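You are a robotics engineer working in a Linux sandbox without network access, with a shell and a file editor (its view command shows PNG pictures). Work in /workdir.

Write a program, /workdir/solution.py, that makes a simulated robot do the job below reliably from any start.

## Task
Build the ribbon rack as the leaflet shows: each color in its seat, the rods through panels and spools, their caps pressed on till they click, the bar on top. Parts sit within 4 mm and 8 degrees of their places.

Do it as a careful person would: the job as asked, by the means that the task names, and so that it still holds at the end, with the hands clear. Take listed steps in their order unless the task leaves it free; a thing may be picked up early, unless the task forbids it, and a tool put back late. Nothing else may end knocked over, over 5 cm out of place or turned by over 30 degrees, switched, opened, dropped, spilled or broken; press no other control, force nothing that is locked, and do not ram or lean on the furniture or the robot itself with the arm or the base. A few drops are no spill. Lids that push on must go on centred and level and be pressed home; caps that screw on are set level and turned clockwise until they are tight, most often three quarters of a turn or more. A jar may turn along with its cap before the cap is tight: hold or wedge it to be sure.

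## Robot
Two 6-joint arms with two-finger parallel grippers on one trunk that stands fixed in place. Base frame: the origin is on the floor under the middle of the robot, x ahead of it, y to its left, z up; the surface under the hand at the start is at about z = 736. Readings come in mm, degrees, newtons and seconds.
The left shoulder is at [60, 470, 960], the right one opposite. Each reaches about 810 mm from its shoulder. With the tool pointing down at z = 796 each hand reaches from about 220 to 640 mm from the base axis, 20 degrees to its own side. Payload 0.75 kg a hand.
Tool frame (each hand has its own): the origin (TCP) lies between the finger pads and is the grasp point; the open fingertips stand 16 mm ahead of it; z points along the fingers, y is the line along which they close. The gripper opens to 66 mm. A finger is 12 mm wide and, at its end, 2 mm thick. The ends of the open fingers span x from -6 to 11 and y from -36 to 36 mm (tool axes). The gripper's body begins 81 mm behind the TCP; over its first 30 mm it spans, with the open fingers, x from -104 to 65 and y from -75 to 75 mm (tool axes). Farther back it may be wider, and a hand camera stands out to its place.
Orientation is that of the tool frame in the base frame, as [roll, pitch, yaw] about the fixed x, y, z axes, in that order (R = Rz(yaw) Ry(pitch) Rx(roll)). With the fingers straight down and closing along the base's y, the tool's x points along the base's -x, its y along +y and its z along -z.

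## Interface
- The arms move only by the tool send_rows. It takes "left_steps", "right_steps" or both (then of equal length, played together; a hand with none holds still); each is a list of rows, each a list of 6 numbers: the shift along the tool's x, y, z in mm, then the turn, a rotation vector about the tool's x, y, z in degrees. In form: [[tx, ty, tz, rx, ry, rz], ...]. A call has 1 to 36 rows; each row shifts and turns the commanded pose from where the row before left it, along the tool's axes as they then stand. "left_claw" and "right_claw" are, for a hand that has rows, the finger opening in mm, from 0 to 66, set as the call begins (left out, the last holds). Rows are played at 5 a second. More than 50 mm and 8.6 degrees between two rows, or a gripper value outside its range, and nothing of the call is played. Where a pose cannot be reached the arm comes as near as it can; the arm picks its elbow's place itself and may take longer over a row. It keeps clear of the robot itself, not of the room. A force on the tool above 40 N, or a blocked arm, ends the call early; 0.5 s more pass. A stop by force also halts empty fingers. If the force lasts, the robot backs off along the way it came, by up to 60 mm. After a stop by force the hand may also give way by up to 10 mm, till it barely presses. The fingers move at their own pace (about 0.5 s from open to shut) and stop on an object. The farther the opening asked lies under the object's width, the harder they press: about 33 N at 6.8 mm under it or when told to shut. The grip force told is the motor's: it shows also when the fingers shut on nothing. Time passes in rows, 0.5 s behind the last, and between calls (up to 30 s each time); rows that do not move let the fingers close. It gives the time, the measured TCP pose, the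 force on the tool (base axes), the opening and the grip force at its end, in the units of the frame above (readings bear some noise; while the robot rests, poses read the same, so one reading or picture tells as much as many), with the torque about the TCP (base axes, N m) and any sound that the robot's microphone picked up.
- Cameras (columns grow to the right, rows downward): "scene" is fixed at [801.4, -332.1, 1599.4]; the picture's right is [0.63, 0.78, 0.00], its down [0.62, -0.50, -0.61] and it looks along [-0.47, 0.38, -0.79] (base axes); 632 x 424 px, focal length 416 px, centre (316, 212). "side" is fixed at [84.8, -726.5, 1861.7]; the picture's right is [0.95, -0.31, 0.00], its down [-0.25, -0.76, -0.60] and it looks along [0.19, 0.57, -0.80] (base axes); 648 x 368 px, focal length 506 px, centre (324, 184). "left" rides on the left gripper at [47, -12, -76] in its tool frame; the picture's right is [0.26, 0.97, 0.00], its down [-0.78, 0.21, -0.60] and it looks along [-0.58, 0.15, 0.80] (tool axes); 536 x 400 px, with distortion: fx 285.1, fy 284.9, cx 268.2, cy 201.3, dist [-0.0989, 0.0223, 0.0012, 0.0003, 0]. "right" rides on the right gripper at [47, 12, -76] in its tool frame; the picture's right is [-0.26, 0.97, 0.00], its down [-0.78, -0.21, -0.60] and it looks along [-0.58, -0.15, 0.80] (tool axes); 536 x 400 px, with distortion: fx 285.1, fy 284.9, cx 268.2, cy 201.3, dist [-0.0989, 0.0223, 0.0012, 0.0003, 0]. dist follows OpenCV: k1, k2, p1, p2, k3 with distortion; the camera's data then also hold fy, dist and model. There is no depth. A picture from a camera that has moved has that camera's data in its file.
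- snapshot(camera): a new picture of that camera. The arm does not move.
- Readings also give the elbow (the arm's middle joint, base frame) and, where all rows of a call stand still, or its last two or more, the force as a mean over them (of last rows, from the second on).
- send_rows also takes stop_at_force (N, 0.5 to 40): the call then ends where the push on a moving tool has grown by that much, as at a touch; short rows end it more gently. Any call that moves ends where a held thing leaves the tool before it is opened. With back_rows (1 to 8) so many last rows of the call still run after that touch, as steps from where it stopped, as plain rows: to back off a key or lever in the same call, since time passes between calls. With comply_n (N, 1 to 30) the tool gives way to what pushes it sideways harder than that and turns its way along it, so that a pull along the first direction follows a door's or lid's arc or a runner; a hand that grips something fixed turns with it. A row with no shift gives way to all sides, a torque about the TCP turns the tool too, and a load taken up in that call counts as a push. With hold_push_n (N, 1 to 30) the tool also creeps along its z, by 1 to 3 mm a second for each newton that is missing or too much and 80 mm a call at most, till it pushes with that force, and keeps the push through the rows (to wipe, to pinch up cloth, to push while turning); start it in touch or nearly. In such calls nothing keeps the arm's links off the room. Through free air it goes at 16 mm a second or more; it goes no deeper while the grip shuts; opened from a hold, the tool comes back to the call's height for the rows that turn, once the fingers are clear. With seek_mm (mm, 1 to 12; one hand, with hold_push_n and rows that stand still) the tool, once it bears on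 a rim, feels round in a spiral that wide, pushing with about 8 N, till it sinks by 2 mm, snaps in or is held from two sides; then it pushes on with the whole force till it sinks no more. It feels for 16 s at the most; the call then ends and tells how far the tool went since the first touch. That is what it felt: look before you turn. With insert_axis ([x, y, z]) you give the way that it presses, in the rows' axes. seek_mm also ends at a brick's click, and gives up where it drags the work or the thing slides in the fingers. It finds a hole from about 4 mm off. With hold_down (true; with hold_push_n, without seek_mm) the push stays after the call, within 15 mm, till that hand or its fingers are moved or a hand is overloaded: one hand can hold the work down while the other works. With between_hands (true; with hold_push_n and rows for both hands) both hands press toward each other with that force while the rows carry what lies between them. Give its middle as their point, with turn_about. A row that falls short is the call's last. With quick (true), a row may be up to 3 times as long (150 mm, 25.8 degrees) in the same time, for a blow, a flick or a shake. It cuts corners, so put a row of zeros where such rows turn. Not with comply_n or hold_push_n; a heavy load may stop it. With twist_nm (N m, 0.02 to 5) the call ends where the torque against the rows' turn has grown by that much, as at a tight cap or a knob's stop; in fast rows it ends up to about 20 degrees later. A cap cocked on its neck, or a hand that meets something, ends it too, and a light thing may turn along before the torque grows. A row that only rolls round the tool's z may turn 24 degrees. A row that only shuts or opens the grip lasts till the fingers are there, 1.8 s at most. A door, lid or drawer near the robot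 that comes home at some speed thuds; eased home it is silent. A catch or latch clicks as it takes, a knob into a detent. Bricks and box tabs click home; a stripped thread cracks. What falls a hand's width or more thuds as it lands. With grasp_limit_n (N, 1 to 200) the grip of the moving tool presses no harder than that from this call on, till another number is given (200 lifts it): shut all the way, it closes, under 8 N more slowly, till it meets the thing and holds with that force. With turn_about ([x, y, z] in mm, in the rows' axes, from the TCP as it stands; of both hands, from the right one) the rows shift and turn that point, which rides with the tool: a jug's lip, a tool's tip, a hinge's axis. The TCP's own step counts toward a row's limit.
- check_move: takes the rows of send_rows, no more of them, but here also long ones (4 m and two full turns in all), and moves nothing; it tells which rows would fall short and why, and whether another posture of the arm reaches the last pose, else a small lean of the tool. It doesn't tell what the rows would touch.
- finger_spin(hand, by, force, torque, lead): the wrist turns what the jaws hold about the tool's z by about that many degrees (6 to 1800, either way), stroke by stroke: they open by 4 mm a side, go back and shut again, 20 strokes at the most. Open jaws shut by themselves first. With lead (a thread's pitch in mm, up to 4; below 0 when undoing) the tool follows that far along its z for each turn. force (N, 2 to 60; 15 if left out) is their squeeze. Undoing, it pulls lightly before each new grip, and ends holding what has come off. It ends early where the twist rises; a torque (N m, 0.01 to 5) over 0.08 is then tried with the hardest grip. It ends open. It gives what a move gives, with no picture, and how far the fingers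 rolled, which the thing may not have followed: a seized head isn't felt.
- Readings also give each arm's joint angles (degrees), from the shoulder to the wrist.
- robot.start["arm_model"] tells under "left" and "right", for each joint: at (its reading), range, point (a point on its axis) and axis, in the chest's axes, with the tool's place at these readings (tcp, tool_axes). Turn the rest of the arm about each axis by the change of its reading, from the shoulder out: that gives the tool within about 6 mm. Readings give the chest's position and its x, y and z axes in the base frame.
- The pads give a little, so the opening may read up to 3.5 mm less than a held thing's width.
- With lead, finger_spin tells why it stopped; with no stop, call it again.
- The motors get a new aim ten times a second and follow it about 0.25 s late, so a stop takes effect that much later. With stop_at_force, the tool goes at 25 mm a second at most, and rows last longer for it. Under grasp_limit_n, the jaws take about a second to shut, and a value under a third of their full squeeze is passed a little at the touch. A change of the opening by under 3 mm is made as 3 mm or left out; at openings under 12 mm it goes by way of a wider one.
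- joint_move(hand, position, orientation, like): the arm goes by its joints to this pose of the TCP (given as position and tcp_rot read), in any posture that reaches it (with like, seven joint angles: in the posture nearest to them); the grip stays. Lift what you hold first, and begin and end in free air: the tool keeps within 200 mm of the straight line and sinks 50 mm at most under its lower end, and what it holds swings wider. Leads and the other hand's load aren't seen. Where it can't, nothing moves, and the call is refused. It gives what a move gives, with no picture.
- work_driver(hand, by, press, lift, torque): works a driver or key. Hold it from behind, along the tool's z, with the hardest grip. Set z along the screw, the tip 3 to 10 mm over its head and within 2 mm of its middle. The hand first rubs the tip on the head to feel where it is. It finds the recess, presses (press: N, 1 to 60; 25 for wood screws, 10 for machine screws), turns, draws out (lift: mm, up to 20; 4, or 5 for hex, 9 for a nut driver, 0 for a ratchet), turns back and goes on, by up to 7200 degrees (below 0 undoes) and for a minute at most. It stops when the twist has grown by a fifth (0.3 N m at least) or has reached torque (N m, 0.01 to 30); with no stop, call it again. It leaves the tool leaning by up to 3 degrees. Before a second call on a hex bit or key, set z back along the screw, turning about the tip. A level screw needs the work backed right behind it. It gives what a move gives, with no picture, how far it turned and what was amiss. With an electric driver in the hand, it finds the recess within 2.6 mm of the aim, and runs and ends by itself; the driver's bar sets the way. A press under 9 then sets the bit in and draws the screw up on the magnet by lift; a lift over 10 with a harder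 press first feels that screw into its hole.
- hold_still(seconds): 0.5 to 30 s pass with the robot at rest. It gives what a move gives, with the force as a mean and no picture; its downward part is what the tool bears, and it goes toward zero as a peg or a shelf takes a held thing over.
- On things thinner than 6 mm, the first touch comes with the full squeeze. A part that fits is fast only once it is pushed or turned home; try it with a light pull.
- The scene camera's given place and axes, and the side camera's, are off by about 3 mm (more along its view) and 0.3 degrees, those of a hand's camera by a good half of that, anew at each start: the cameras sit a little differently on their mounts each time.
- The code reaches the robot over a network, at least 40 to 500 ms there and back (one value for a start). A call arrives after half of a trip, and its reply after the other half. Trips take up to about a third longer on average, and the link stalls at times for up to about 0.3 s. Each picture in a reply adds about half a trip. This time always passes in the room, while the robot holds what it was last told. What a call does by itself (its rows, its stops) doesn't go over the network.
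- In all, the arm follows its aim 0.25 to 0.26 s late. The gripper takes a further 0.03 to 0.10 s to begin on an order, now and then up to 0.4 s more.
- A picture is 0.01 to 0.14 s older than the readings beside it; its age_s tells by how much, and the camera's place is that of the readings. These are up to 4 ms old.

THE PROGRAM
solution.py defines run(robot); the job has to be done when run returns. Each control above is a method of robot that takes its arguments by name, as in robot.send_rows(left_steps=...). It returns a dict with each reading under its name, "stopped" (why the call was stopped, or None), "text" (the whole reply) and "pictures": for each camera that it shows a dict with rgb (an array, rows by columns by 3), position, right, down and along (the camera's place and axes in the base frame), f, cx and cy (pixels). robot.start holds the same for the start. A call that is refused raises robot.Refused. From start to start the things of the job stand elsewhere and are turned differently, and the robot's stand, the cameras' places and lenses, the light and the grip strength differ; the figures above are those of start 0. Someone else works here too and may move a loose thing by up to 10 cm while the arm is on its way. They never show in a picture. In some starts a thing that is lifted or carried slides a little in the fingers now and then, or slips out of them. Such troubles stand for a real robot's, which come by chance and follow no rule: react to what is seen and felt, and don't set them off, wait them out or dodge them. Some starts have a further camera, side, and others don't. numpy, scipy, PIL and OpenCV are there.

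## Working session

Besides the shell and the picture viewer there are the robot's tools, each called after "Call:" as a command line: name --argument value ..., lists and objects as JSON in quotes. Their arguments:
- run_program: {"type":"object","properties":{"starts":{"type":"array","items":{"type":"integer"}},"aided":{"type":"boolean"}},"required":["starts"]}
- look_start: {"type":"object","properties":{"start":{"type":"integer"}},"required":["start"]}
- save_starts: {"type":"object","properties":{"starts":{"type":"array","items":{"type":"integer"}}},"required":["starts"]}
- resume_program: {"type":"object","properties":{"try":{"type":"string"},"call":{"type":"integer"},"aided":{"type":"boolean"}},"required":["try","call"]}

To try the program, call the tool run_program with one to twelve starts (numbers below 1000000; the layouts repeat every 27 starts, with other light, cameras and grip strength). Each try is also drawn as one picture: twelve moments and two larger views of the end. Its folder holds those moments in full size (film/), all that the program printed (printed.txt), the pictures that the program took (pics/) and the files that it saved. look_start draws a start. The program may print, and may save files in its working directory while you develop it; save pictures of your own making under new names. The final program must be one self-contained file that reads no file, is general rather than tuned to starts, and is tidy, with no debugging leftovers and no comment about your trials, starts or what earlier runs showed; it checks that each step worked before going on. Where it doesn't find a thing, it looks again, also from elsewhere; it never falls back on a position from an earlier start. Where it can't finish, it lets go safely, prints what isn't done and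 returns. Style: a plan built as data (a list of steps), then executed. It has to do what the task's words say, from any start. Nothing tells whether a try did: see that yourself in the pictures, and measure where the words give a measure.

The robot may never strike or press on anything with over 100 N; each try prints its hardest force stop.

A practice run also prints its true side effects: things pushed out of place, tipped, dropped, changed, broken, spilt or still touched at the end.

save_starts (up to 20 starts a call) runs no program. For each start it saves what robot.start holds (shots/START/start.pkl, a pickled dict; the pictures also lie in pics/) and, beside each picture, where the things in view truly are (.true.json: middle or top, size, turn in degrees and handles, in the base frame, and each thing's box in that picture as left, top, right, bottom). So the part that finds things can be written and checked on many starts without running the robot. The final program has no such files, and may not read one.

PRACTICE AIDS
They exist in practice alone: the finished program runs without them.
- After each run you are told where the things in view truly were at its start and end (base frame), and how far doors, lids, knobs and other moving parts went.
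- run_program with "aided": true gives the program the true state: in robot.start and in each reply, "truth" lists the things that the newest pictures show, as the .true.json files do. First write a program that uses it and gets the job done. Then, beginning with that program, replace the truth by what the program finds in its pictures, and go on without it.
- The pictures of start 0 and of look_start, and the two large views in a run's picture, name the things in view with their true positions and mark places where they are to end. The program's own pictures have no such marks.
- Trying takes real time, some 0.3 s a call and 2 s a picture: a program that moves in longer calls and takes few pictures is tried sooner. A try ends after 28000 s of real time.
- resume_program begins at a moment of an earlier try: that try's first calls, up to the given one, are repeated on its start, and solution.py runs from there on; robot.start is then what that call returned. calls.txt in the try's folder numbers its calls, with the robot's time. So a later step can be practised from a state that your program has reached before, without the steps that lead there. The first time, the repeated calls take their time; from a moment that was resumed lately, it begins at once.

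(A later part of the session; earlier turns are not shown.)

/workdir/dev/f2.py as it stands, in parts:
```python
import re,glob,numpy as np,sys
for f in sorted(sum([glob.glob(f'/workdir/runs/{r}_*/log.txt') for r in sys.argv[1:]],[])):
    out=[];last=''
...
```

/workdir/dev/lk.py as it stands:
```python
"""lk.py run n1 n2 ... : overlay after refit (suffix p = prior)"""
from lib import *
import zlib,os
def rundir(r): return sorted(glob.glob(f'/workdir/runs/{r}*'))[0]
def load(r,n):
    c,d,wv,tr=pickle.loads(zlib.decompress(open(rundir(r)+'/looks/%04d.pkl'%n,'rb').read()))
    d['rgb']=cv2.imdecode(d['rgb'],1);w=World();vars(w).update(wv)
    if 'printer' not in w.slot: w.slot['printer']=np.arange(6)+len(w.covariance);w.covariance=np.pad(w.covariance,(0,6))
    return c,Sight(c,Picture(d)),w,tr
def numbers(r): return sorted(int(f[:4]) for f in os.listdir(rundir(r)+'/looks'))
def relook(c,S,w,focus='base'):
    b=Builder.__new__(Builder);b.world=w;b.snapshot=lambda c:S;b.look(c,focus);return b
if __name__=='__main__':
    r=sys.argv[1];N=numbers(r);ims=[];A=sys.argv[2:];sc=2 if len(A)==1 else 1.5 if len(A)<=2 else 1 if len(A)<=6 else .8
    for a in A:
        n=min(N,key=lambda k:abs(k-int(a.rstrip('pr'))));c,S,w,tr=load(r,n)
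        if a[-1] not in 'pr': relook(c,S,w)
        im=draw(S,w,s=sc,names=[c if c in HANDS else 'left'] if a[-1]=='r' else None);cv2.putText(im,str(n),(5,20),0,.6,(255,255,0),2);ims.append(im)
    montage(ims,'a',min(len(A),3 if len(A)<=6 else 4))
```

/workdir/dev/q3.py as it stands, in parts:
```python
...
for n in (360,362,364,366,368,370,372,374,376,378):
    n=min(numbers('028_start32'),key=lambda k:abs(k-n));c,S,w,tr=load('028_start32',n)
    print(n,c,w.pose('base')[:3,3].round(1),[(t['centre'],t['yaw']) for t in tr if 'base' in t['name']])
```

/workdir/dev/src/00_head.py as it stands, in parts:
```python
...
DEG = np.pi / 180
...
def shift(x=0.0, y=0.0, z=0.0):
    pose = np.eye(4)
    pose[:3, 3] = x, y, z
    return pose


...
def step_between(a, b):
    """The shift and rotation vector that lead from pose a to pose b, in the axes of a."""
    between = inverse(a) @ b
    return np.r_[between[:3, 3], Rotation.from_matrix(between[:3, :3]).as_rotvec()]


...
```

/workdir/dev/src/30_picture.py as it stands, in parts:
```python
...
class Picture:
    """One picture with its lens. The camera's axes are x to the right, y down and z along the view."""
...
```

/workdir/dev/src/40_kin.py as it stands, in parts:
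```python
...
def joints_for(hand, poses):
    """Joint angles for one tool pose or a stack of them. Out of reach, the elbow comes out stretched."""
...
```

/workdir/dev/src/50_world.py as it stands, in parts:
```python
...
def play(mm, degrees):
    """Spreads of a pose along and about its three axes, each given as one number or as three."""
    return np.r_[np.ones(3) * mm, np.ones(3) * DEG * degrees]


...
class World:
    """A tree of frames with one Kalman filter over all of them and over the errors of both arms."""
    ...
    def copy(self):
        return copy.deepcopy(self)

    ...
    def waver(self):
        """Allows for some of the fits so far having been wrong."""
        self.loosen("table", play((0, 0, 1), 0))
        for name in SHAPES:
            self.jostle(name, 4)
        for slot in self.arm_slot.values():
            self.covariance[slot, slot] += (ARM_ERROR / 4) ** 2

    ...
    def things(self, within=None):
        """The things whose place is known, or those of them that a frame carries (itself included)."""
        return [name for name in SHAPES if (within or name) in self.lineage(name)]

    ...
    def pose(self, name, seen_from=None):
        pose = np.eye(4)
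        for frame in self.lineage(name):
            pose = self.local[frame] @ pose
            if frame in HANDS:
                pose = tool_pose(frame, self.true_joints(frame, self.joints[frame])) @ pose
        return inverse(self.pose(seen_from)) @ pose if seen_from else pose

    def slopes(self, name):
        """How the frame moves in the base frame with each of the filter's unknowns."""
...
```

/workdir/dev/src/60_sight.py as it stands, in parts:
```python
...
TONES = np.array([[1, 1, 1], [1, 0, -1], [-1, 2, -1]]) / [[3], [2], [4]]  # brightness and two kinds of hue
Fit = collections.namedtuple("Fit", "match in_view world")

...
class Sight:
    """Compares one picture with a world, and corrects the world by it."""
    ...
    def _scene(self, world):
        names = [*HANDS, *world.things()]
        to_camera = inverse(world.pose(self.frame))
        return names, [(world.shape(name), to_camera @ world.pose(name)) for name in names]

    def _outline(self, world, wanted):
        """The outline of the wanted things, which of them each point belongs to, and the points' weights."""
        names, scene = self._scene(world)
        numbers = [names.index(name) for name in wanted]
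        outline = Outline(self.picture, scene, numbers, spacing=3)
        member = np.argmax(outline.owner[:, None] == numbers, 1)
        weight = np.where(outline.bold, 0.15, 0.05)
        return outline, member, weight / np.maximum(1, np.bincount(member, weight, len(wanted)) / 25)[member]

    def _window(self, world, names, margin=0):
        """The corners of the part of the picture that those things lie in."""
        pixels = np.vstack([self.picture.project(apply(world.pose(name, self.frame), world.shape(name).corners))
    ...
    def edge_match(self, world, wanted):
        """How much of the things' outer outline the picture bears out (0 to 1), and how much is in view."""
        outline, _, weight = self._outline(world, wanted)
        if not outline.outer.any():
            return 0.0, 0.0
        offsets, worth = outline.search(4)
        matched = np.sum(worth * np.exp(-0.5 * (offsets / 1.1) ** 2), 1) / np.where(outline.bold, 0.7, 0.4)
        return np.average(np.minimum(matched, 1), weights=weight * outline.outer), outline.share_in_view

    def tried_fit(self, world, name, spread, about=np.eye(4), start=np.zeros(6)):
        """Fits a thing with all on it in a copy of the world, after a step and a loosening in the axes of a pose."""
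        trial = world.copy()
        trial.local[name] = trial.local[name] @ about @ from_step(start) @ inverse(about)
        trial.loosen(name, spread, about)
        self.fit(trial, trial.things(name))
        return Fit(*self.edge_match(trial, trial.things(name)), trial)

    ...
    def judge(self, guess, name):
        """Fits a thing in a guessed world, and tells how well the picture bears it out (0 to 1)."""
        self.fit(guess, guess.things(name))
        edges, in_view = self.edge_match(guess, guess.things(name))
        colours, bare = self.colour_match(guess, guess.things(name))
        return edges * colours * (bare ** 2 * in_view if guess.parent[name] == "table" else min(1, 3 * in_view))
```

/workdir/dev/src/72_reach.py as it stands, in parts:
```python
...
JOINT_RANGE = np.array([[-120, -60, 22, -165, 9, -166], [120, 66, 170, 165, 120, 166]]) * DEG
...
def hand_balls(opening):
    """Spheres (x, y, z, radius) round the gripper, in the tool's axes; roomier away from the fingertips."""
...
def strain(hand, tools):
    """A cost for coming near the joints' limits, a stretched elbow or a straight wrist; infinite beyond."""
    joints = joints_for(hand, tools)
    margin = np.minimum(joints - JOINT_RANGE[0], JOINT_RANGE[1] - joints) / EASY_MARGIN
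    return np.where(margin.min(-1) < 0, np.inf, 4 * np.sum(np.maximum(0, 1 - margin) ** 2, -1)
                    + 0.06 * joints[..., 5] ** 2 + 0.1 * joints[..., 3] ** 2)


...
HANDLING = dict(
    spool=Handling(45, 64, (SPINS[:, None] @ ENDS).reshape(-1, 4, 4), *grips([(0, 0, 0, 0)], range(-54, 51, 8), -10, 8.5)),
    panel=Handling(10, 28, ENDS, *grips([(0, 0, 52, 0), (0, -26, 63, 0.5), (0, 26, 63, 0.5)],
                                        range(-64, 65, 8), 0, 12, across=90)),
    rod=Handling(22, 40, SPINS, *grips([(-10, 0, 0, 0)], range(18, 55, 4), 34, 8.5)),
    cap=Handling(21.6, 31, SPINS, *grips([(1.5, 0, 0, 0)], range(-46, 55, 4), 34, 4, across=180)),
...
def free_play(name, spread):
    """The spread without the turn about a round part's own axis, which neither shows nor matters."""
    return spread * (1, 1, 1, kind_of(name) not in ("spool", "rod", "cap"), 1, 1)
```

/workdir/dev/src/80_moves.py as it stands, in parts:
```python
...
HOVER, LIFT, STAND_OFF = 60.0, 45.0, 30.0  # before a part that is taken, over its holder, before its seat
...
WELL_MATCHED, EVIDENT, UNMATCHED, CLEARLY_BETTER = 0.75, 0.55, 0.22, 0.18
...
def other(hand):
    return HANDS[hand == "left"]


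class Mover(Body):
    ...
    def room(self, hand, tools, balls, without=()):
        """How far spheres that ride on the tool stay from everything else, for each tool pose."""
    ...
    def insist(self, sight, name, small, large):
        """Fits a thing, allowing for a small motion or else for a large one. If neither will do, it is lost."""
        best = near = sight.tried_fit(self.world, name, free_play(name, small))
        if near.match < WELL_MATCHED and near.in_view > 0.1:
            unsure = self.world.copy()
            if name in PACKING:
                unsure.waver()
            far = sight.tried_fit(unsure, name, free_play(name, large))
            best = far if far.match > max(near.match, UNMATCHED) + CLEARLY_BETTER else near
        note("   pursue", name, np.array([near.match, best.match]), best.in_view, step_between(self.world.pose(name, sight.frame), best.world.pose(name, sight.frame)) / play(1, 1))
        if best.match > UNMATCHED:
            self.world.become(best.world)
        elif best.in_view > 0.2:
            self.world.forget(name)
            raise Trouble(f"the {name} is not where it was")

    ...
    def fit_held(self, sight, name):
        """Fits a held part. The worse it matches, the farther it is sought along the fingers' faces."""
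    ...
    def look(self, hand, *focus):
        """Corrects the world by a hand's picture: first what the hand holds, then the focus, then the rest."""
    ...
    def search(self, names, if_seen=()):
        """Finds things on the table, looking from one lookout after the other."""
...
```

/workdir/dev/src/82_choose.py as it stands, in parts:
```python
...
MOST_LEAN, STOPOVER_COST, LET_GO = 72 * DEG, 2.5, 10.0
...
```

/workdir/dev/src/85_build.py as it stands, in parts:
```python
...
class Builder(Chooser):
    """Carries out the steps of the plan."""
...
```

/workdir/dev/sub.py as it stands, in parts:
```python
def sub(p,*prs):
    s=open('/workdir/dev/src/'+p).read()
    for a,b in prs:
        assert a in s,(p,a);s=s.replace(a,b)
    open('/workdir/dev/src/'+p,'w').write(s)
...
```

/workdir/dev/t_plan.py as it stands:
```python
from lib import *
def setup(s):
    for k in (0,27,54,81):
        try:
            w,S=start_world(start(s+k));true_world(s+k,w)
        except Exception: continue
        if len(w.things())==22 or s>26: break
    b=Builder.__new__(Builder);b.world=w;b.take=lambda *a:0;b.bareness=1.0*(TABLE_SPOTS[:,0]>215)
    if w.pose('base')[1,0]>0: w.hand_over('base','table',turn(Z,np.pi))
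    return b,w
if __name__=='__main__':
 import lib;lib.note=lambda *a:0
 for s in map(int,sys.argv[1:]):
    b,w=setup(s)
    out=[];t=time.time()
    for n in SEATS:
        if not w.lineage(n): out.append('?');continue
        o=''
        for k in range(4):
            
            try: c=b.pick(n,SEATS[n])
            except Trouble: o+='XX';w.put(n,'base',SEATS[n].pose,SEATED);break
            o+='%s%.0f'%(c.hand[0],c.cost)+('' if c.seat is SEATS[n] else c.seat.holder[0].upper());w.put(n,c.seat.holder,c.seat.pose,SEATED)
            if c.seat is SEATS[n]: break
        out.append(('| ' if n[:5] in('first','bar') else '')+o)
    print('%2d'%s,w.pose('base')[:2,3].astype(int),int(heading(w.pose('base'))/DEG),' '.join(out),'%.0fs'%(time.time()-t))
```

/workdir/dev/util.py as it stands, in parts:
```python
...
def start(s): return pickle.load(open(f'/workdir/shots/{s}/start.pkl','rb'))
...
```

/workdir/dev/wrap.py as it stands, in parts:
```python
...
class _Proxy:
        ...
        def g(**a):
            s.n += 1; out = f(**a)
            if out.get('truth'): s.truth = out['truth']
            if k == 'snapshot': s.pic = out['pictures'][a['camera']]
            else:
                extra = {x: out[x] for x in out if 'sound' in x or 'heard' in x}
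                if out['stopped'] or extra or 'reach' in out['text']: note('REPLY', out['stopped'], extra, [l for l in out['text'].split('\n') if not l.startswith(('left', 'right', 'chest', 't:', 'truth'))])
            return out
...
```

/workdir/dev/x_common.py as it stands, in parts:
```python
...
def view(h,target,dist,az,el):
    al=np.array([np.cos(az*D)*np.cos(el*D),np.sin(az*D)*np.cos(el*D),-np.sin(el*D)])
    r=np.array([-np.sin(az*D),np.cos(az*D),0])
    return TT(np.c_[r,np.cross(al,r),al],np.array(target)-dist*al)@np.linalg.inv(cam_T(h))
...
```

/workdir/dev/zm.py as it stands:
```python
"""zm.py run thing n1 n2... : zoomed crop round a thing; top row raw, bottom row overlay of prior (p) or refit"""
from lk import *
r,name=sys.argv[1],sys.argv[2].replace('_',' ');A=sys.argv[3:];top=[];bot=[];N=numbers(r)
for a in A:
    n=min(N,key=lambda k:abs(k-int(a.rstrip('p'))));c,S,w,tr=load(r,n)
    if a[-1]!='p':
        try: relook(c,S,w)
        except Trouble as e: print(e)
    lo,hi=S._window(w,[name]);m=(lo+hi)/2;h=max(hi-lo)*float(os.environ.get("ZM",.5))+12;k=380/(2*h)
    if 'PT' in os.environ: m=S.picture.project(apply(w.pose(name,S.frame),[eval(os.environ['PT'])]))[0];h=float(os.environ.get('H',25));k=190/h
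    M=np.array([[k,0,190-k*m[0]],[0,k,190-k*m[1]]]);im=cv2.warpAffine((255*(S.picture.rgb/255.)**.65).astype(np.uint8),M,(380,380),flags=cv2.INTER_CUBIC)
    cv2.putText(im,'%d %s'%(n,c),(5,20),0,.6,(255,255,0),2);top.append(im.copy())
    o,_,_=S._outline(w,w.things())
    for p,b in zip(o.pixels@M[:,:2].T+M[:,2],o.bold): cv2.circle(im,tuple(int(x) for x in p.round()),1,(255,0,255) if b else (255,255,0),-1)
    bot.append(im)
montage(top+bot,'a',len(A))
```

View /workdir/v/a.png

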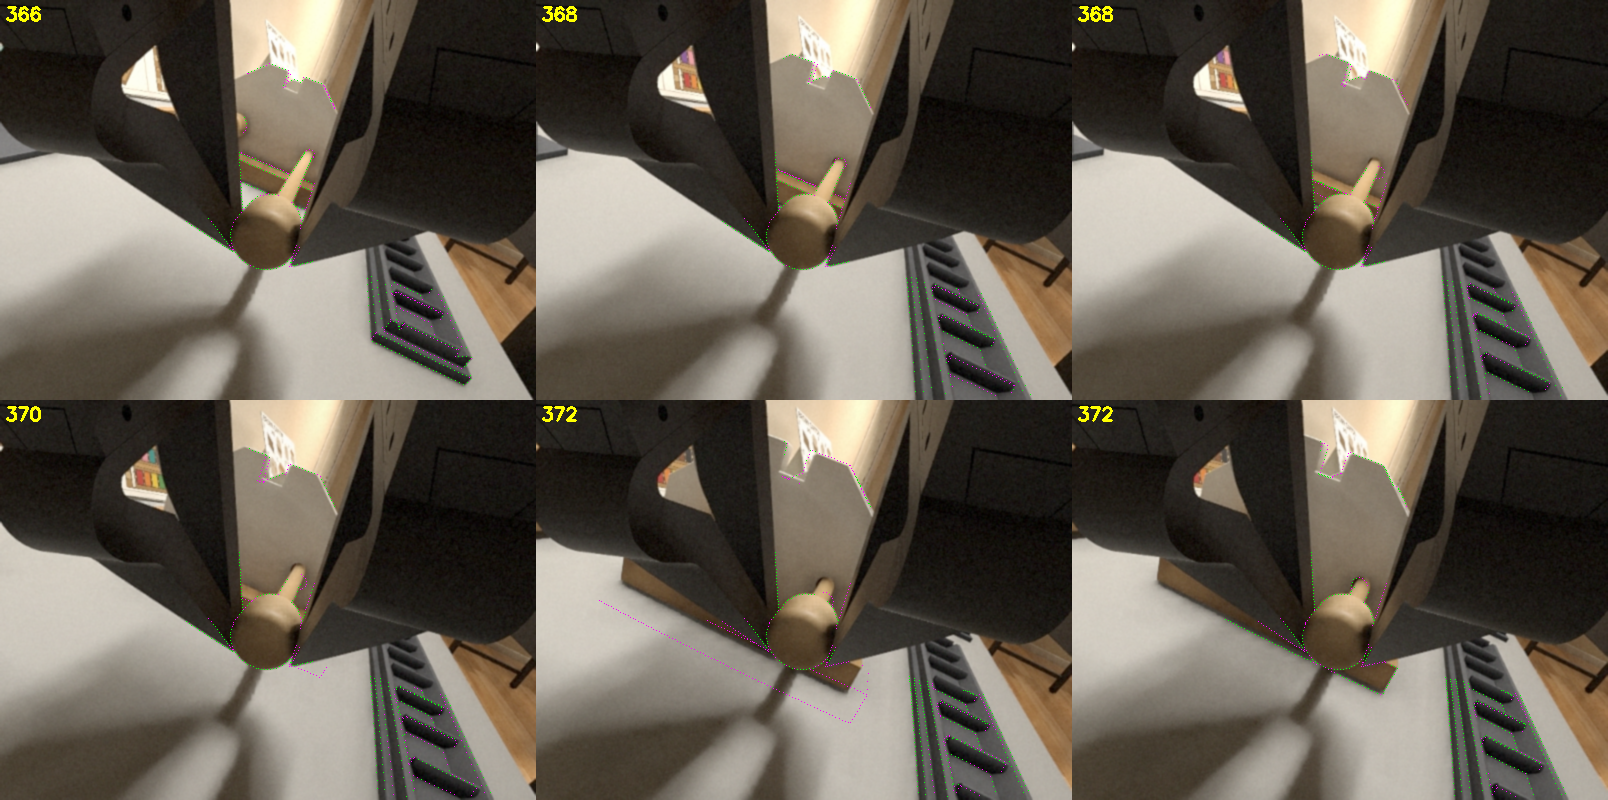

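```bash
cd /workdir/dev; export OMP_NUM_THREADS=1 OPENBLAS_NUM_THREADS=1; sed -n '/^class Outline/,$p' src/30_picture.py; cat > q4.py <<'E'
from lk import *
for r,n in (('028_start32',368),('028_start33',392),('028_start38',418),('027_start14',347)):
    c,S,w,tr=load(r,n);T=w.things('base')
    o,_,wt=S._outline(w,T);print(r,'prior',np.round(S.edge_match(w,T),2),'outer',o.outer.sum(),'all',len(wt),end=' | ')
    f=S.tried_fit(w,'base',play(0,0));o,_,wt=S._outline(f.world,T);print('near',round(f.match,2),o.outer.sum(),(step_between(w.pose('base',S.frame),f.world.pose('base',S.frame))/play(1,1)))
E
python q4.py
```

```text
class Outline:
    """Points on those edges of a scene that the picture should show, and the edges found near them."""

    def __init__(self, picture, scene, wanted, spacing):
        self.picture = picture
        parts = [self._sample(number, *scene[number], spacing) for number in wanted]
        self.owner, self.points, self.tangents = map(np.concatenate, zip(*parts))
        self.pixels = picture.project(self.points)
        along = unit(picture.project(self.points + 0.1 * self.tangents) - self.pixels)
        self.across = along[:, ::-1] * (1, -1)
        count = max(1, len(self.pixels))
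        self._keep(picture.shows(self.pixels))
        depth, in_front, _, _ = cast(scene, unit(self.points))
        clear = depth > np.linalg.norm(self.points, axis=1) - 0.4
        self.share_in_view = float(np.sum(clear | np.isin(in_front, wanted)) / count)
        self._keep(clear)
        _, owner_a, stuff_a, normal_a = cast(scene, picture.rays(self.pixels - 1.4 * self.across))
        _, owner_b, stuff_b, normal_b = cast(scene, picture.rays(self.pixels + 1.4 * self.across))
        self.contrast = LOG_COLOURS[stuff_b] - LOG_COLOURS[stuff_a]
        self.bold = np.linalg.norm(self.contrast, axis=1) > 0.5
        self.outer = owner_a != owner_b
        differs = (stuff_a != stuff_b) | (np.sum(normal_a * normal_b, 1) < 0.85)
        masked = (stuff_a == BULK) | (stuff_b == BULK)
        self._keep(differs & ~masked & ((owner_a == self.owner) | (owner_b == self.owner)))

    def _keep(self, mask):
        for name, value in list(vars(self).items()):
            if isinstance(value, np.ndarray):
                setattr(self, name, value[mask])

    def _sample(self, number, shape, pose, spacing):
        starts, ends, face_a, face_b = shape.edges.transpose(1, 0, 2)
        sight = inverse(pose)[:3, 3] - (starts + ends) / 2
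        front_a, front_b = np.sum(face_a * sight, 1) > 0, np.sum(face_b * sight, 1) > 0
        seen = (front_a != front_b) | (front_a & shape.sharp)
        lengths = np.linalg.norm(np.cross(ends - starts, sight), axis=1) / np.sum(sight ** 2, 1)
        marks = np.r_[0, np.cumsum(np.minimum(lengths, 2) * seen * shape.stress * self.picture.focal[0] / spacing)]
        at = np.arange(0.5, marks[-1])
        edge = np.searchsorted(marks, at, "right") - 1
        share = (at - marks[edge]) / (marks[edge + 1] - marks[edge])
        run = ends[edge] - starts[edge]
        return np.full(len(at), number), apply(pose, starts[edge] + share[:, None] * run), unit(run) @ pose[:3, :3].T

    def slopes(self):
        """How many pixels each point moves across its edge per small step of its owner, in camera axes."""
        pull = np.stack([np.sum((self.picture.project(self.points + 0.01 * axis) - self.pixels) * self.across, 1)
                         for axis in np.eye(3)], 1) / 0.01
        return np.c_[pull, np.cross(self.points, pull)]

    def search(self, reach):
        """Offsets (pixels across each edge) of the best edges within reach, and their worth from 0 to 1."""
        steps = np.arange(-reach - 3, reach + 4)
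        line = self.pixels[:, None] + steps[None, :, None] * self.across[:, None]
        along = self.across[:, None, ::-1] * (1.5, -1.5)
        one, other = self.picture.colours(line + along), self.picture.colours(line - along)
        profile = (one + other + self.picture.colours(line)) / 3
        rise = np.linalg.norm(profile[:, 3:-1] - profile[:, 1:-3], axis=2)
        before, peak, after = rise[:, :-2], rise[:, 1:-1], rise[:, 2:]
        sideways = np.linalg.norm((one - other)[:, 3:-3], axis=2) / 1.5
        logs = np.log(profile + DARK_LEVEL)
        change = logs[:, 5:-1] - logs[:, 1:-5]
        amount = np.linalg.norm(change, axis=2)
        expected = np.linalg.norm(self.contrast, axis=1)[:, None]
        cosines = [np.sum(unit(change @ lens) * unit(self.contrast @ lens)[:, None], 2) for lens in (np.eye(3), UNSHADE)]
        agreement = np.clip(1.3 * np.maximum(*cosines), 0, 1) ** 2
        worth = np.where(self.bold[:, None], agreement * np.tanh(amount / (0.3 * expected + 1e-6)) ** 2,
                         0.6 * np.tanh(amount / 0.2) ** 2)
        worth *= np.exp(-(sideways / (0.45 * peak + 1)) ** 2) * np.tanh(peak / 6) ** 2
        worth *= (peak > before) & (peak >= after) & self.picture.shows(line[:, 3:-3], 1)
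        offsets = steps[3:-3] + np.clip(0.5 * (before - after) / np.minimum(before - 2 * peak + after, -1e-6), -1, 1)
        best = np.argsort(-worth, 1)[:, :2 + reach // 6]
        return np.take_along_axis(offsets, best, 1), np.take_along_axis(worth, best, 1)


def settle(slopes, offsets, worth, weight, start, blur, final=0.7):
    """The step, in units of its own prior spread, that best lays the outline points on found edges.

    Returns it with the information that the edges gave and how well each point is matched.
    """
    step, eye = start.copy(), np.eye(len(start))
    for sigma in np.r_[np.geomspace(max(blur, final), final, 7), final, final]:
        misses = offsets - (slopes @ step)[:, None]
        votes = worth * np.exp(-0.5 * (misses / sigma) ** 2)
        matched = votes.sum(1)
        aim = np.sum(votes * offsets, 1) / np.maximum(matched, 1e-9)
        pull = slopes * (weight * matched / (matched + 0.25) / sigma ** 2)[:, None]
        information = pull.T @ slopes
        step = np.linalg.solve(information + eye, pull.T @ aim)
    return step, information, np.minimum(matched, 1)


def best_step(slopes, offsets, worth, weight, random):
    """Like settle, but first tries many steps that the prior allows, so as not to slip by an edge."""
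    values, vectors = np.linalg.eigh(slopes.T @ (slopes * weight[:, None]) / weight.sum())
    spreads, modes = np.sqrt(np.abs(values[-8:])), vectors[:, -8:]
    some = random.choice(len(slopes), 250, p=weight / weight.sum())
    moves = (slopes[some] @ modes).astype(np.float32)
    near_offsets, near_worth = offsets[some].astype(np.float32), worth[some].astype(np.float32)
    blur = max(1.2, 0.3 * spreads[-1])
    tries = (1.2 * random.standard_normal((900, len(spreads)))).astype(np.float32)
    while True:
        misses = near_offsets - (tries @ moves.T)[:, :, None]
        fit = (near_worth * np.maximum(0, 1 - (misses / (2 * blur)) ** 2)).max(2).mean(1)
        tries = tries[np.argsort(0.5 * np.sum(tries ** 2, 1) - 2 * weight.sum() * fit)[:30]]
        if blur <= 1.2:
            break
        scatter = np.minimum(0.6, 0.7 * blur / np.maximum(spreads, 1e-6))
        tries = np.vstack([tries] + [tries + scatter * random.standard_normal(tries.shape) for _ in range(14)])
        tries, blur = tries.astype(np.float32), max(1.2, 0.7 * blur)
    results = [settle(slopes, offsets, worth, weight, modes @ start, 2.0) for start in (tries[0], tries[3], 0 * tries[0])]
    return max(results, key=lambda result: 2 * weight @ result[2] - 0.5 * result[0] @ result[0])


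028_start32 prior [0.35 0.63] outer 99 all 127 | near 0.4 109 [ 0.26  0.25  0.05 -0.02 -0.01 -0.16]
028_start33 prior [0.4  0.67] outer 97 all 131 | near 0.4 101 [ 0.25 -0.06 -0.13  0.    0.01 -0.1 ]
028_start38 prior [0.4  0.65] outer 113 all 146 | near 0.4 115 [ 0.52  0.2  -0.21  0.01  0.02  0.26]
027_start14 prior [0.4  0.63] outer 106 all 137 | near 0.39 105 [ 0.94 -0.87  0.1   0.02 -0.03 -0.55]
```

```bash
cd /workdir/dev; export OMP_NUM_THREADS=1 OPENBLAS_NUM_THREADS=1; cat > q4.py <<'E'
from lk import *
def ev(S,w,T):
    o,_,wt=S._outline(w,T);off,wo=o.search(4)
    m=np.minimum(1,np.sum(wo*np.exp(-.5*(off/1.1)**2),1)/np.where(o.bold,.7,.4));names=S._scene(w)[0]
    return o.outer.sum(),round(float((wt*o.outer).sum()),1),round(float((wt*o.outer*m).sum()),1),round(float((wt*m).sum()),1),{names[k]:(int((o.outer&(o.owner==k)).sum()),round(float(m[o.outer&(o.owner==k)].mean()),2)) for k in set(o.owner[o.outer])}
for r,n,name in (('028_start32',368,'base'),('028_start33',392,'base'),('028_start38',418,'base'),('027_start14',347,'base'),('028_start32',372,'base'),('028_start37',23,'first tray'),('028_start33',480,'bar')):
    c,S,w,tr=load(r,n);T=w.things(name)
    if w.things(c): 
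        b=Builder.__new__(Builder);b.world=w;import lib;lib.note=lambda *a:0;b.fit_held(S,w.things(c)[0])
    f=S.tried_fit(w,name,play(0,0));u=w.copy();u.waver();g=S.tried_fit(u,name,play((8,8,0),(0,0,5)))
    print(r,n,'near',round(f.match,2),ev(S,f.world,T)[:5 if n==368 else 4],'\n      far',round(g.match,2),ev(S,g.world,T)[:5 if n==368 else 4])
E
python q4.py; PT="(-80,-20,30)" H=70 python zm.py 028_start32 base 366p 368p 370p >/dev/null
```

```text
028_start32 368 near 0.4 (np.int64(112), 8.5, 3.4, 4.6, {'first panel': (87, 0.55), 'second panel': (6, 0.83), 'base': (19, 0.72)}) 
      far 0.82 (np.int64(83), 6.4, 5.2, 5.6, {'first panel': (66, 0.79), 'second panel': (6, 0.84), 'base': (11, 0.63)})
028_start33 392 near 0.4 (np.int64(101), 8.2, 3.3, 5.0) 
      far 0.72 (np.int64(81), 4.8, 3.5, 3.8)
028_start38 418 near 0.4 (np.int64(115), 9.2, 3.7, 5.3) 
      far 0.73 (np.int64(103), 8.2, 6.0, 6.1)
027_start14 347 near 0.39 (np.int64(106), 8.1, 3.1, 4.5) 
      far 0.7 (np.int64(99), 7.6, 5.3, 5.5)
028_start32 372 near 0.12 (np.int64(172), 19.1, 2.2, 3.3) 
      far 0.84 (np.int64(132), 12.8, 10.7, 11.5)
028_start37 23 near 0.41 (np.int64(215), 24.9, 10.3, 24.2) 
      far 0.73 (np.int64(261), 31.3, 22.7, 47.0)
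028_start33 480 near 0.29 (np.int64(222), 21.7, 6.3, 6.3) 
      far 0.67 (np.int64(215), 21.6, 14.4, 17.1)
```

View /workdir/v/a.png

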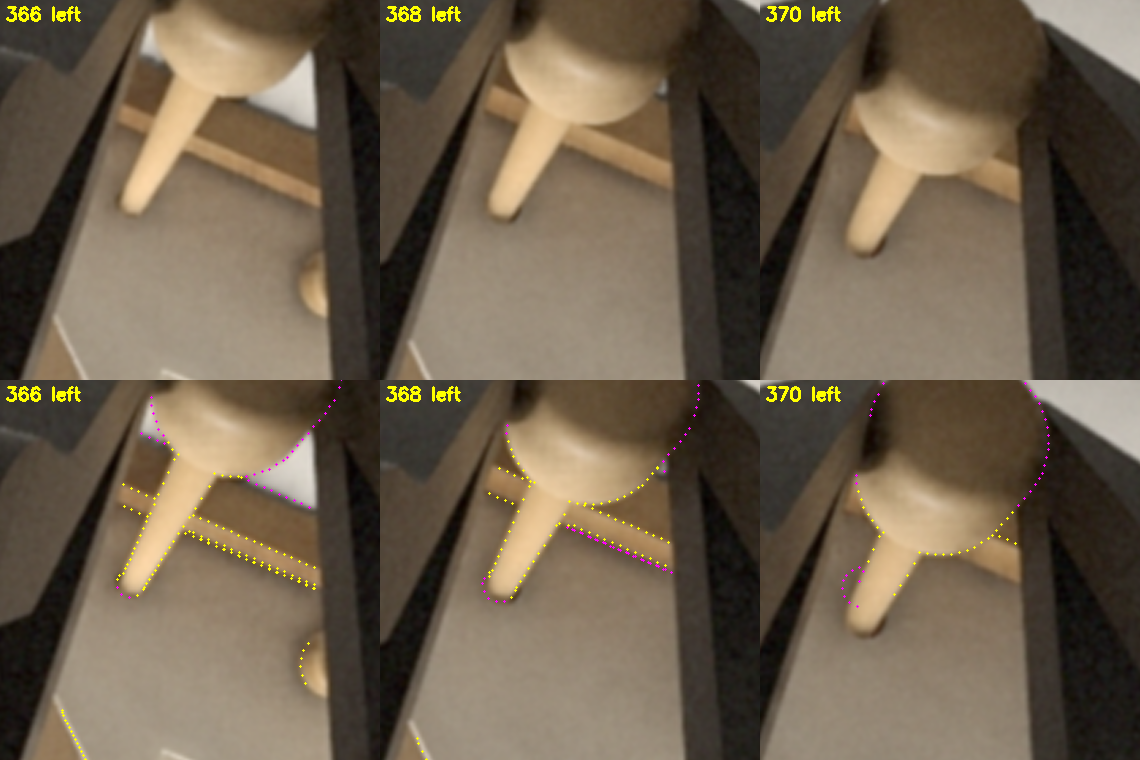

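```bash
cd /workdir/dev; cat > f3.py <<'E'
import re,glob,numpy as np,sys
rows=[]
for f in sorted(sum([glob.glob(f'/workdir/runs/{r}_*/log.txt') for r in sys.argv[1:]],[])):
    k=None
    for l in open(f):
        if 'in hand' in l: k=0
        if 'seated' in l: k=None
        m=re.match(r'\[(\d+)\]\s+pursue (\w+ spool) \[(.*?)\] (\S+) \[(.*)\]',l)
        if m and k is not None and len(m[3].split())==3:
            k+=1;v=np.array(m[5].split(),float);rows.append((k,abs(v[4]),f.split('/')[-2],m[1]))
for k in (1,2,3):
    a=np.array([r[1] for r in rows if r[0]==k]);print(k,len(a),np.percentile(a,[50,90,99,100]).round(1),[(r[2],r[3],r[1]) for r in rows if r[0]==k and r[1]>4])
E
python f3.py 024 025 027 028; grep -c "CAUGHT.*spool" ../runs/02[78]*/log.txt | tr '\n' ' ' | sed 's#../runs/##g; s#/log.txt##g'; grep -h "TROUBLE" ../runs/028_start{22,31,32,34,36,37,38,42}/log.txt; grep "CAUGHT" ../runs/028_start{22,31,32,34,36,37,38,42}/log.txt | cut -c9-110
```

```text
1 247 [0.1 0.4 2.8 3.3] []
2 247 [ 0.   0.1  3.6 21.9] [('028_start21', '119', np.float64(21.88)), ('028_start32', '171', np.float64(4.04))]
3 246 [0.2 0.4 5.4 9.7] [('027_start15', '58', np.float64(6.39)), ('027_start15', '101', np.float64(4.23)), ('028_start21', '77', np.float64(8.19)), ('028_start36', '131', np.float64(9.67))]
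027_start14:0 027_start15:2 027_start17:1 027_start18:0 027_start2:0 027_start20:0 027_start21:2 027_start22:24 027_start23:0 027_start25:0 027_start26:0 027_start4:0 028_start21:0 028_start22:1 028_start30:0 028_start31:5 028_start32:0 028_start33:0 028_start34:0 028_start35:3 028_start36:3 028_start37:1 028_start38:0 028_start42:0 028_start22/log.txt:[120] CAUGHT brown spool 14.41 [ 3.27 -0.12 14.41] [ 0.75 -0.06  0.  ]
028_start22/log.txt:[271] CAUGHT first panel 13.87 [-1.06  0.82 13.87] [-0.53  0.41  0.  ]
028_start22/log.txt:[280] CAUGHT first panel 13.61 [ 0.42 -0.4  13.61] [-0.22  0.13  0.  ]
028_start22/log.txt:[318] CAUGHT first panel 14.51 [ 1.55  1.57 14.51] [0.75 0.75 0.  ]
028_start22/log.txt:[328] CAUGHT first panel 14.42 [-0.43  0.18 14.42] [0.39 0.69 0.  ]
028_start31/log.txt:[61] CAUGHT pink spool 14.30 [-3.46  2.67 14.3 ] [-0.75  0.75  0.  ]
028_start31/log.txt:[127] CAUGHT brown spool 3.12 [-1.03  1.06  3.12] [-0.52  0.53  0.  ]
028_start31/log.txt:[130] CAUGHT brown spool 3.03 [-0.99  0.04  3.03] [-0.91  0.44  0.  ]
028_start31/log.txt:[133] CAUGHT brown spool 3.03 [0.03 1.3  3.03] [-0.71  1.    0.  ]
028_start31/log.txt:[157] CAUGHT black spool 13.92 [ 4.94  1.9  13.93] [0.75 0.75 0.  ]
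028_start32/log.txt:[372] CAUGHT second rod 45.56 [-45.6    0.47  -0.74] [ 0.    0.24 -0.37]
028_start32/log.txt:[438] CAUGHT second cap 8.13 [ 8.13  3.59 -0.94] [ 0.    0.75 -0.47]
028_start36/log.txt:[57] CAUGHT pink spool 13.95 [-3.38  0.79 13.95] [-0.75  0.39  0.  ]
028_start36/log.txt:[64] CAUGHT pink spool 13.86 [-2.13  1.02 13.86] [-1.35  0.82  0.  ]
028_start36/log.txt:[131] CAUGHT brown spool 13.03 [-1.09  0.64 13.24] [-0.54  0.32  0.  ]
028_start36/log.txt:[376] CAUGHT second panel 13.61 [-0.93  0.38 13.62] [-0.46  0.19  0.  ]
028_start36/log.txt:[588] CAUGHT bar 2.65 [-0.34  2.89  2.65] [-0.17  0.75  0.  ]
028_start37/log.txt:[119] CAUGHT black spool 15.02 [ 4.    1.38 15.02] [0.75 0.69 0.  ]
028_start37/log.txt:[275] CAUGHT first panel 13.79 [ 1.08  1.16 13.79] [0.54 0.58 0.  ]
028_start38/log.txt:[310] CAUGHT first panel 13.91 [ 0.99  0.92 13.91] [0.5  0.46 0.  ]
028_start38/log.txt:[347] CAUGHT second panel 13.62 [-1.87  1.39 13.62] [-0.75  0.7   0.  ]
028_start38/log.txt:[356] CAUGHT second panel 13.53 [-1.66  0.07 13.53] [-1.35  0.59  0.  ]
028_start38/log.txt:[422] CAUGHT second rod 43.00 [-43.    -2.25  -0.09] [ 0.   -0.75 -0.05]
028_start42/log.txt:[289] CAUGHT first panel 13.85 [ 1.17  1.   13.85] [0.59 0.5  0.  ]
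028_start42/log.txt:[327] CAUGHT second panel 13.89 [-1.99  0.71 13.89] [-0.75  0.36  0.  ]
```

```bash
cd /workdir/dev; export OMP_NUM_THREADS=1 OPENBLAS_NUM_THREADS=1; cat > q3.py <<'E'
from t_plan import *
b,w=setup(42);name='teal spool';H=HANDLING['spool'];hand='left'
tools=(w.pose(name)@H.symmetries[:,None]@H.grips).reshape(-1,4,4)
lean=np.arccos(np.clip(-tools[:,2,2],-1,1));tools=tools[lean<MOST_LEAN]
passed=np.array([tools,tools@shift(z=-25),tools@shift(z=-HOVER),shift(0,0,LIFT)@tools]);st=strain(hand,passed)
rooms=np.array([b.room(hand,p,hand_balls(g),(name,other(hand))) for p,g in zip([tools,*passed],(H.width-3,64,64,66,H.width-3))])
ok=np.isfinite(st).all(0);print(len(tools),ok.sum(),(rooms.min(0)>.5).sum())
for k in np.argsort(-np.where(ok,rooms.min(0),-99))[:4]: print('ok strain',tools[k][:3,2],rooms[:,k],st[:,k],joints_for(hand,tools[k])/DEG)
J=joints_for(hand,passed);m=np.minimum(J-JOINT_RANGE[0],JOINT_RANGE[1]-J).min((0,2))/DEG
for k in np.argsort(-np.where(rooms.min(0)>.5,m,-99))[:4]: print('ok room',tools[k][:3,2],rooms[:,k],m[k].round(1),J[0,k]/DEG,J[2,k]/DEG)
print([j['range'] for j in start(42)['arm_model']['left']['joints']] if 'joints' in start(42)['arm_model']['left'] else start(42)['arm_model']['left'].keys())
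E
python q3.py; cat src/40_kin.py | sed -n 1,55p
```

```text
624 466 0
ok strain [-0.44  0.3  -0.85] [ 0.7   0.36  8.44 22.96  2.55] [0.06 0.05 0.05 0.06] [ 28.41  20.16 134.06  -3.53  57.81 -52.81]
ok strain [-0.53  0.28 -0.8 ] [ 0.88  0.33 17.45 35.22 13.11] [0.06 0.06 0.06 0.06] [ 26.28  23.3  130.92  -1.28  62.36 -57.95]
ok strain [-0.44  0.36 -0.82] [ 0.34  0.16  8.54 23.08  2.04] [0.31 0.31 0.3  0.31] [ 29.77  21.15 133.17  -6.32  60.26 129.76]
ok strain [-0.52  0.15 -0.84] [ 0.81  0.07 18.2  35.71 14.61] [0.08 0.08 0.07 0.08] [ 21.41  20.63 133.6    3.6   58.52 -64.38]
ok room [-0.15  0.79 -0.59] [-43.2  -43.2  -49.1  -28.52 -31.49] 33.2 [ 51.08  32.78 128.14 -23.77  71.2   -9.38] [ 54.79  29.99 119.44 -19.73  82.44 -12.25]
ok room [-0.13  0.71 -0.69] [-40.91 -40.91 -28.12 -25.25 -33.32] 36.9 [ 49.36  27.06 132.53 -23.43  64.31 -11.11] [ 53.07  22.77 124.72 -19.06  76.18 -14.13]
ok room [-0.12  0.6  -0.79] [-24.04 -24.04 -32.13 -28.45 -35.36] 33.0 [ 47.11  21.46 136.96 -22.91  57.25 -13.45] [ 50.77  15.53 130.01 -18.2   69.91 -16.68]
ok room [-0.09  0.49 -0.87] [-18.41 -18.41 -35.23 -28.4  -34.  ] 28.6 [ 44.23  16.07 141.36 -21.98  50.02 -16.7 ] [ 47.74   8.34 135.25 -16.94  63.65 -20.24]
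dict_keys(['at', 'range', 'point', 'axis', 'slides', 'tcp', 'tool_axes'])
# ---------------------------------------------------------------------------------------------------
# Kinematics

SIDE = dict(left=-1, right=1)
SHOULDER = dict(left=np.array([60, 470, 960.0]), right=np.array([60, -470, 960.0]))
LINKS = ((0, 0, 0), (0, 0, 0), (59.55, 0, 300), (0, 0, 200), (0, 0, 100), (0, 0, 199.75))
MASSES = ((1, 0.8, (20, 0, 200)), (2, 0.32, (0, 0, 100)), (3, 0.41, (0, 0, 50)), (4, 0.12, (0, 0, 45)),
          (5, 0.55, (-5, 0, -95)))  # link, kg, middle


def link_frames(hand, joints):
    """The frames of the six links (the last is the tool's) and the joints' axes, in the base frame."""
    pose, frames, axes = shift(*SHOULDER[hand]), [], []
    for link, axis, angle in zip(LINKS, (SIDE[hand] * Z, Y, Y, SIDE[hand] * Z, Y, SIDE[hand] * Z), joints):
        pose = pose @ shift(*link) @ turn(axis, angle)
        frames.append(pose)
        axes.append(pose[:3, :3] @ axis)
    return np.array(frames), np.array(axes)


def tool_pose(hand, joints):
    return link_frames(hand, joints)[0][-1]


def joint_twists(hand, joints):
    """The motion in the base frame that a small turn of each joint makes, one column a joint."""
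    frames, axes = link_frames(hand, joints)
    return np.c_[np.cross(frames[:, :3, 3], axes), axes].T


def gravity_torques(hand, joints):
    """What the arm's own weight does to each joint, in N m."""
    frames, axes = link_frames(hand, joints)
    torques = np.zeros(6)
    for link, mass, middle in MASSES:
        levers = apply(frames[link], middle) - frames[:link + 1, :3, 3]
        torques[:link + 1] += np.sum(axes[:link + 1] * np.cross(levers, -9.81e-3 * mass * Z), 1)
    return torques


def joints_for(hand, poses):
    """Joint angles for one tool pose or a stack of them. Out of reach, the elbow comes out stretched."""
    wrist = poses[..., :3, 3] - LINKS[5][2] * poses[..., :3, 2] - SHOULDER[hand]
    swing, out = np.arctan2(wrist[..., 1], wrist[..., 0]), np.hypot(wrist[..., 0], wrist[..., 1])
    upper, fore, crank = np.linalg.norm(LINKS[2]), LINKS[3][2] + LINKS[4][2], np.arctan2(LINKS[2][0], LINKS[2][2])
    bend = np.arccos(np.clip((np.sum(wrist ** 2, -1) - upper ** 2 - fore ** 2) / (2 * upper * fore), -1, 1))
    lift = np.arctan2(out, wrist[..., 2]) - np.arctan2(fore * np.sin(bend), upper + fore * np.cos(bend))
    forearm = Rotation.from_euler("ZY", np.stack([swing, lift + bend], -1).reshape(-1, 2)).as_matrix()
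    rest = np.swapaxes(forearm.reshape(poses[..., :3, :3].shape), -1, -2) @ poses[..., :3, :3]
    return np.stack([SIDE[hand] * swing, lift - crank, bend + crank,
                     SIDE[hand] * np.arctan2(rest[..., 1, 2], rest[..., 0, 2]),
                     np.arccos(np.clip(rest[..., 2, 2], -1, 1)),
                     SIDE[hand] * np.arctan2(rest[..., 2, 1], -rest[..., 2, 0])], -1)
```

```bash
cd /workdir/dev; export OMP_NUM_THREADS=1 OPENBLAS_NUM_THREADS=1; rm -rf src_bak8; cp -r src src_bak8; cat sub.py; cat > e1.py <<'E'
from sub import *
sub('src/60_sight.py',
('Fit = collections.namedtuple("Fit", "match in_view world")','''# The share of an outline that a picture bears out, the share that is in view, the weight of the edges that agree.
Fit = collections.namedtuple("Fit", "match in_view evidence world")'''),
('''        weight = np.where(outline.bold, 0.15, 0.05)
''','''        weight = np.where(outline.bold, 0.15, 0.05)
        if wanted == ["bar"] and len(weight):  # only its ends tell where it is along its length
            lengthwise = (outline.slopes()[:, :3] @ world.pose("bar", self.frame)[:3, 0]) ** 2
            weight *= 1 + lengthwise / (lengthwise.mean() + lengthwise.max() / 30 + 1e-3)
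'''),
('''        """How much of the things' outer outline the picture bears out (0 to 1), and how much is in view."""
''','''        """How well the picture bears out the things' outlines."""
'''),
('''            return 0.0, 0.0
''','''            return Fit(0, 0, 0, world)
'''),
('''        matched = np.sum(worth * np.exp(-0.5 * (offsets / 1.1) ** 2), 1) / np.where(outline.bold, 0.7, 0.4)
        return np.average(np.minimum(matched, 1), weights=weight * outline.outer), outline.share_in_view
''','''        votes = np.sum(worth * np.exp(-0.5 * (offsets / 1.1) ** 2), 1)
        matched = np.minimum(1, votes / np.where(outline.bold, 0.7, 0.4))
        return Fit(np.average(matched, weights=weight * outline.outer), outline.share_in_view, matched @ weight, world)
'''),
('return Fit(*self.edge_match(trial, trial.things(name)), trial)','return self.edge_match(trial, trial.things(name))'),
('edges, in_view = self.edge_match(','edges, in_view, *_ = self.edge_match('))
sub('src/80_moves.py',
('''            far = sight.tried_fit(unsure, name, free_play(name, large))
            best = far if far.match > max(near.match, UNMATCHED) + CLEARLY_BETTER else near
''','''            for along in np.linspace(-105, 105, 15) if name == "bar" else [0]:
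                far = sight.tried_fit(unsure, name, free_play(name, large), start=play(along * X, 0))
                if (far.match > max(best.match, max(near.match, UNMATCHED) + CLEARLY_BETTER)
                        and far.evidence > 1.3 * near.evidence):
                    best = far
'''))
E
PYTHONPATH=. python e1.py; cat > t_bar.py <<'E'
from lk import *
import lib
out=[]
lib.note=lambda *a: out.append(a)
for d in sorted(sum([glob.glob(f'/workdir/runs/{r}*') for r in sys.argv[1:]],[])):
    r=d.split('/')[-1];L=open(d+'/log.txt').read().split('\n');res=[]
    seen=set()
    for l in L:
        m=re.match(r'\[(\d+)\]\s+pursue bar \[(.*?)\]',l)
        if not m or int(m[1]) in seen: continue
        n=int(m[1]);seen.add(n)
        if len(seen)>16: break
        c,d_,wv,tr=pickle.loads(zlib.decompress(open(d+'/looks/%04d.pkl'%n,'rb').read()));d_['rgb']=cv2.imdecode(d_['rgb'],1);w=World();vars(w).update(wv);S=Sight(c,Picture(d_))
        b=Builder.__new__(Builder);b.world=w;b.snapshot=lambda c:S;out.clear();p=w.parent['bar']
        try:
            b.look(c,*(['bar'] if p=='table' else ['base','bar']))
            if p=='base': b.insist(S,'bar',play(1.2,2),play(6,12))
        except Trouble as e: res.append('LOST')
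        for a in out:
            if a[1]=='bar':
                mv=np.linalg.norm(a[4][:3]);res.append('%s%d>%d'%('T' if p=='table' else 'B' if p=='base' else 'h' if p==c else 'w',100*float(m[2].split()[1]),100*a[2][0])+('>%d'%(100*a[2][1]) if a[2][1]!=a[2][0] else '')+('(%d:%.0fmm)'%(n,mv) if mv>2.5 else ''))
    print(r,' '.join(res),flush=True)
E
(python t_bar.py 027 > /tmp/a1 & python t_bar.py 028 > /tmp/a2; wait); cat /tmp/a1 /tmp/a2
```

```text
def sub(p,*prs):
    s=open('/workdir/dev/src/'+p).read()
    for a,b in prs:
        assert a in s,(p,a);s=s.replace(a,b)
    open('/workdir/dev/src/'+p,'w').write(s)
def between(p,a,b,new):
    s=open('/workdir/dev/src/'+p).read();i=s.index(a);j=s.index(b,i) if b else len(s)
    open('/workdir/dev/src/'+p,'w').write(s[:i]+new+s[j:])
027_start14 T92>92 T82>81 h73>72 w77>77 h56>55 w79>78 h54>53 w73>72 h51>50 w66>65 h55>55 B92>91
027_start15 T93>93 T88>88 h90>90 w76>75(505:3mm) h63>62 w82>81 h69>68 w67>67 h65>65 w70>70 h69>68 B90>89
027_start17 T90>90 T81>80 h71>71 w71>70 h78>77 w68>67 h74>74 w71>70 h76>76 w78>78 h72>72 B86>86
027_start18 T89>89 T89>89 h91>91 w71>70 h53>53 w69>68 h48>47 w68>68 h63>62 w72>72 h73>73 B77>76
027_start2 T97>96 T98>98 h90>89 w66>66 h78>77 w88>87 h72>72 w70>69 h79>78 w82>81 h80>79 B80>79
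027_start20 T88>87 T88>88 h83>82 w64>64 h50>49 w72>72 h53>53 w75>56>74 h52>51 w52>52 h56>56 B89>89
027_start21 
027_start22 
027_start23 T85>85 T88>87 h77>76 w68>67 h74>73 w71>71 h77>76 w79>79 h83>82 w84>84 h80>79 B85>85
027_start25 T94>93 T95>94 h78>77 w62>61 h54>54 w63>63 h73>72 w73>73 h78>78 w69>68 h75>75 B87>87
027_start26 T86>86 T88>87 h82>81 w67>69(452:3mm) h56>56 w82>82 h59>58 w83>83 h60>59 T87>83 T56>56 T57>57 h92>92 w53>53 h38>38 w72>71
027_start4 T94>93 T89>89 h75>74 w70>69(457:3mm) h70>70 w74>33>74 h60>59 w82>82 h55>54 w84>84 h51>51 B87>87
028_start21 
028_start22 T95>94 T95>94 h87>86 w72>71 h61>61 w68>67 h64>64 w70>70 h60>60 w78>78 h60>59 B94>94
028_start30 
028_start31 T92>92 T87>87 h78>77 w68>67 h82>82 w66>66 h84>83 w82>81 h79>78 w81>80 h72>72 B92>91
028_start32 T96>95 T97>96 h89>88 w85>85 h67>67 w75>75 h72>72 w72>72 h73>72 w76>76 h77>76 B91>91
028_start33 T93>92 T67>28>66(480:15mm) h59>59 w35>34 h42>42 w38>38 h53>53 w52>52 h57>57 w43>42 h57>58 B84>84
028_start34 T95>95 T87>86 h60>59 w76>75 h56>56 w61>60 h67>66 w72>72 h66>66 w75>74 h66>65 B93>93
028_start35 T94>93 T94>94 h87>86 w74>74 h65>64 w78>77 h79>78 w71>71 h74>74 w78>77 h79>79 w74>74 h71>70 w74>72 h68>68 w67>67
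028_start36 T86>85 T84>83 h80>79 w75>74 h90>89 w49>49 h89>88 w86>85 h88>88 w91>90 h92>91 T87>86 T83>83 T79>78 h59>58 w69>69
028_start37 T88>88 T90>89 h86>86 w56>57 h72>71 w69>68 h78>78 w63>62 h82>82 w71>70 h81>80 B86>85
028_start38 T92>92 T87>86 h55>54 w77>76 h73>72 w68>68 h79>78 w66>66 h83>82 w70>69 h75>74 B92>92
028_start42 T92>92 T82>81 h71>70 w49>49 h51>51 w49>49 h57>58 w49>48 h65>65 w63>62 h72>72 B88>87Traceback (most recent call last):
  File "/workdir/dev/e1.py", line 2, in <module>
    sub('src/60_sight.py',
    ~~~^^^^^^^^^^^^^^^^^^^
    ('Fit = collections.namedtuple("Fit", "match in_view world")','''# The share of an outline that a picture bears out, the share that is in view, the weight of the edges that agree.
    ^^^^^^^^^^^^^^^^^^^^^^^^^^^^^^^^^^^^^^^^^^^^^^^^^^^^^^^^^^^^^^^^^^^^^^^^^^^^^^^^^^^^^^^^^^^^^^^^^^^^^^^^^^^^^^^^^^^^^^^^^^^^^^^^^^^^^^^^^^^^^^^^^^^^^^^^^^^^^^^^^^^^^^^^^^^^^^^^^^^
    ...<19 lines>...
    ('return Fit(*self.edge_match(trial, trial.things(name)), trial)','return self.edge_match(trial, trial.things(name))'),
    ^^^^^^^^^^^^^^^^^^^^^^^^^^^^^^^^^^^^^^^^^^^^^^^^^^^^^^^^^^^^^^^^^^^^^^^^^^^^^^^^^^^^^^^^^^^^^^^^^^^^^^^^^^^^^^^^^^^^^^^
    ('edges, in_view = self.edge_match(','edges, in_view, *_ = self.edge_match('))
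    ^^^^^^^^^^^^^^^^^^^^^^^^^^^^^^^^^^^^^^^^^^^^^^^^^^^^^^^^^^^^^^^^^^^^^^^^^^^^^^
  File "/workdir/dev/sub.py", line 2, in sub
    s=open('/workdir/dev/src/'+p).read()
      ~~~~^^^^^^^^^^^^^^^^^^^^^^^
FileNotFoundError: [Errno 2] No such file or directory: '/workdir/dev/src/src/60_sight.py'
```

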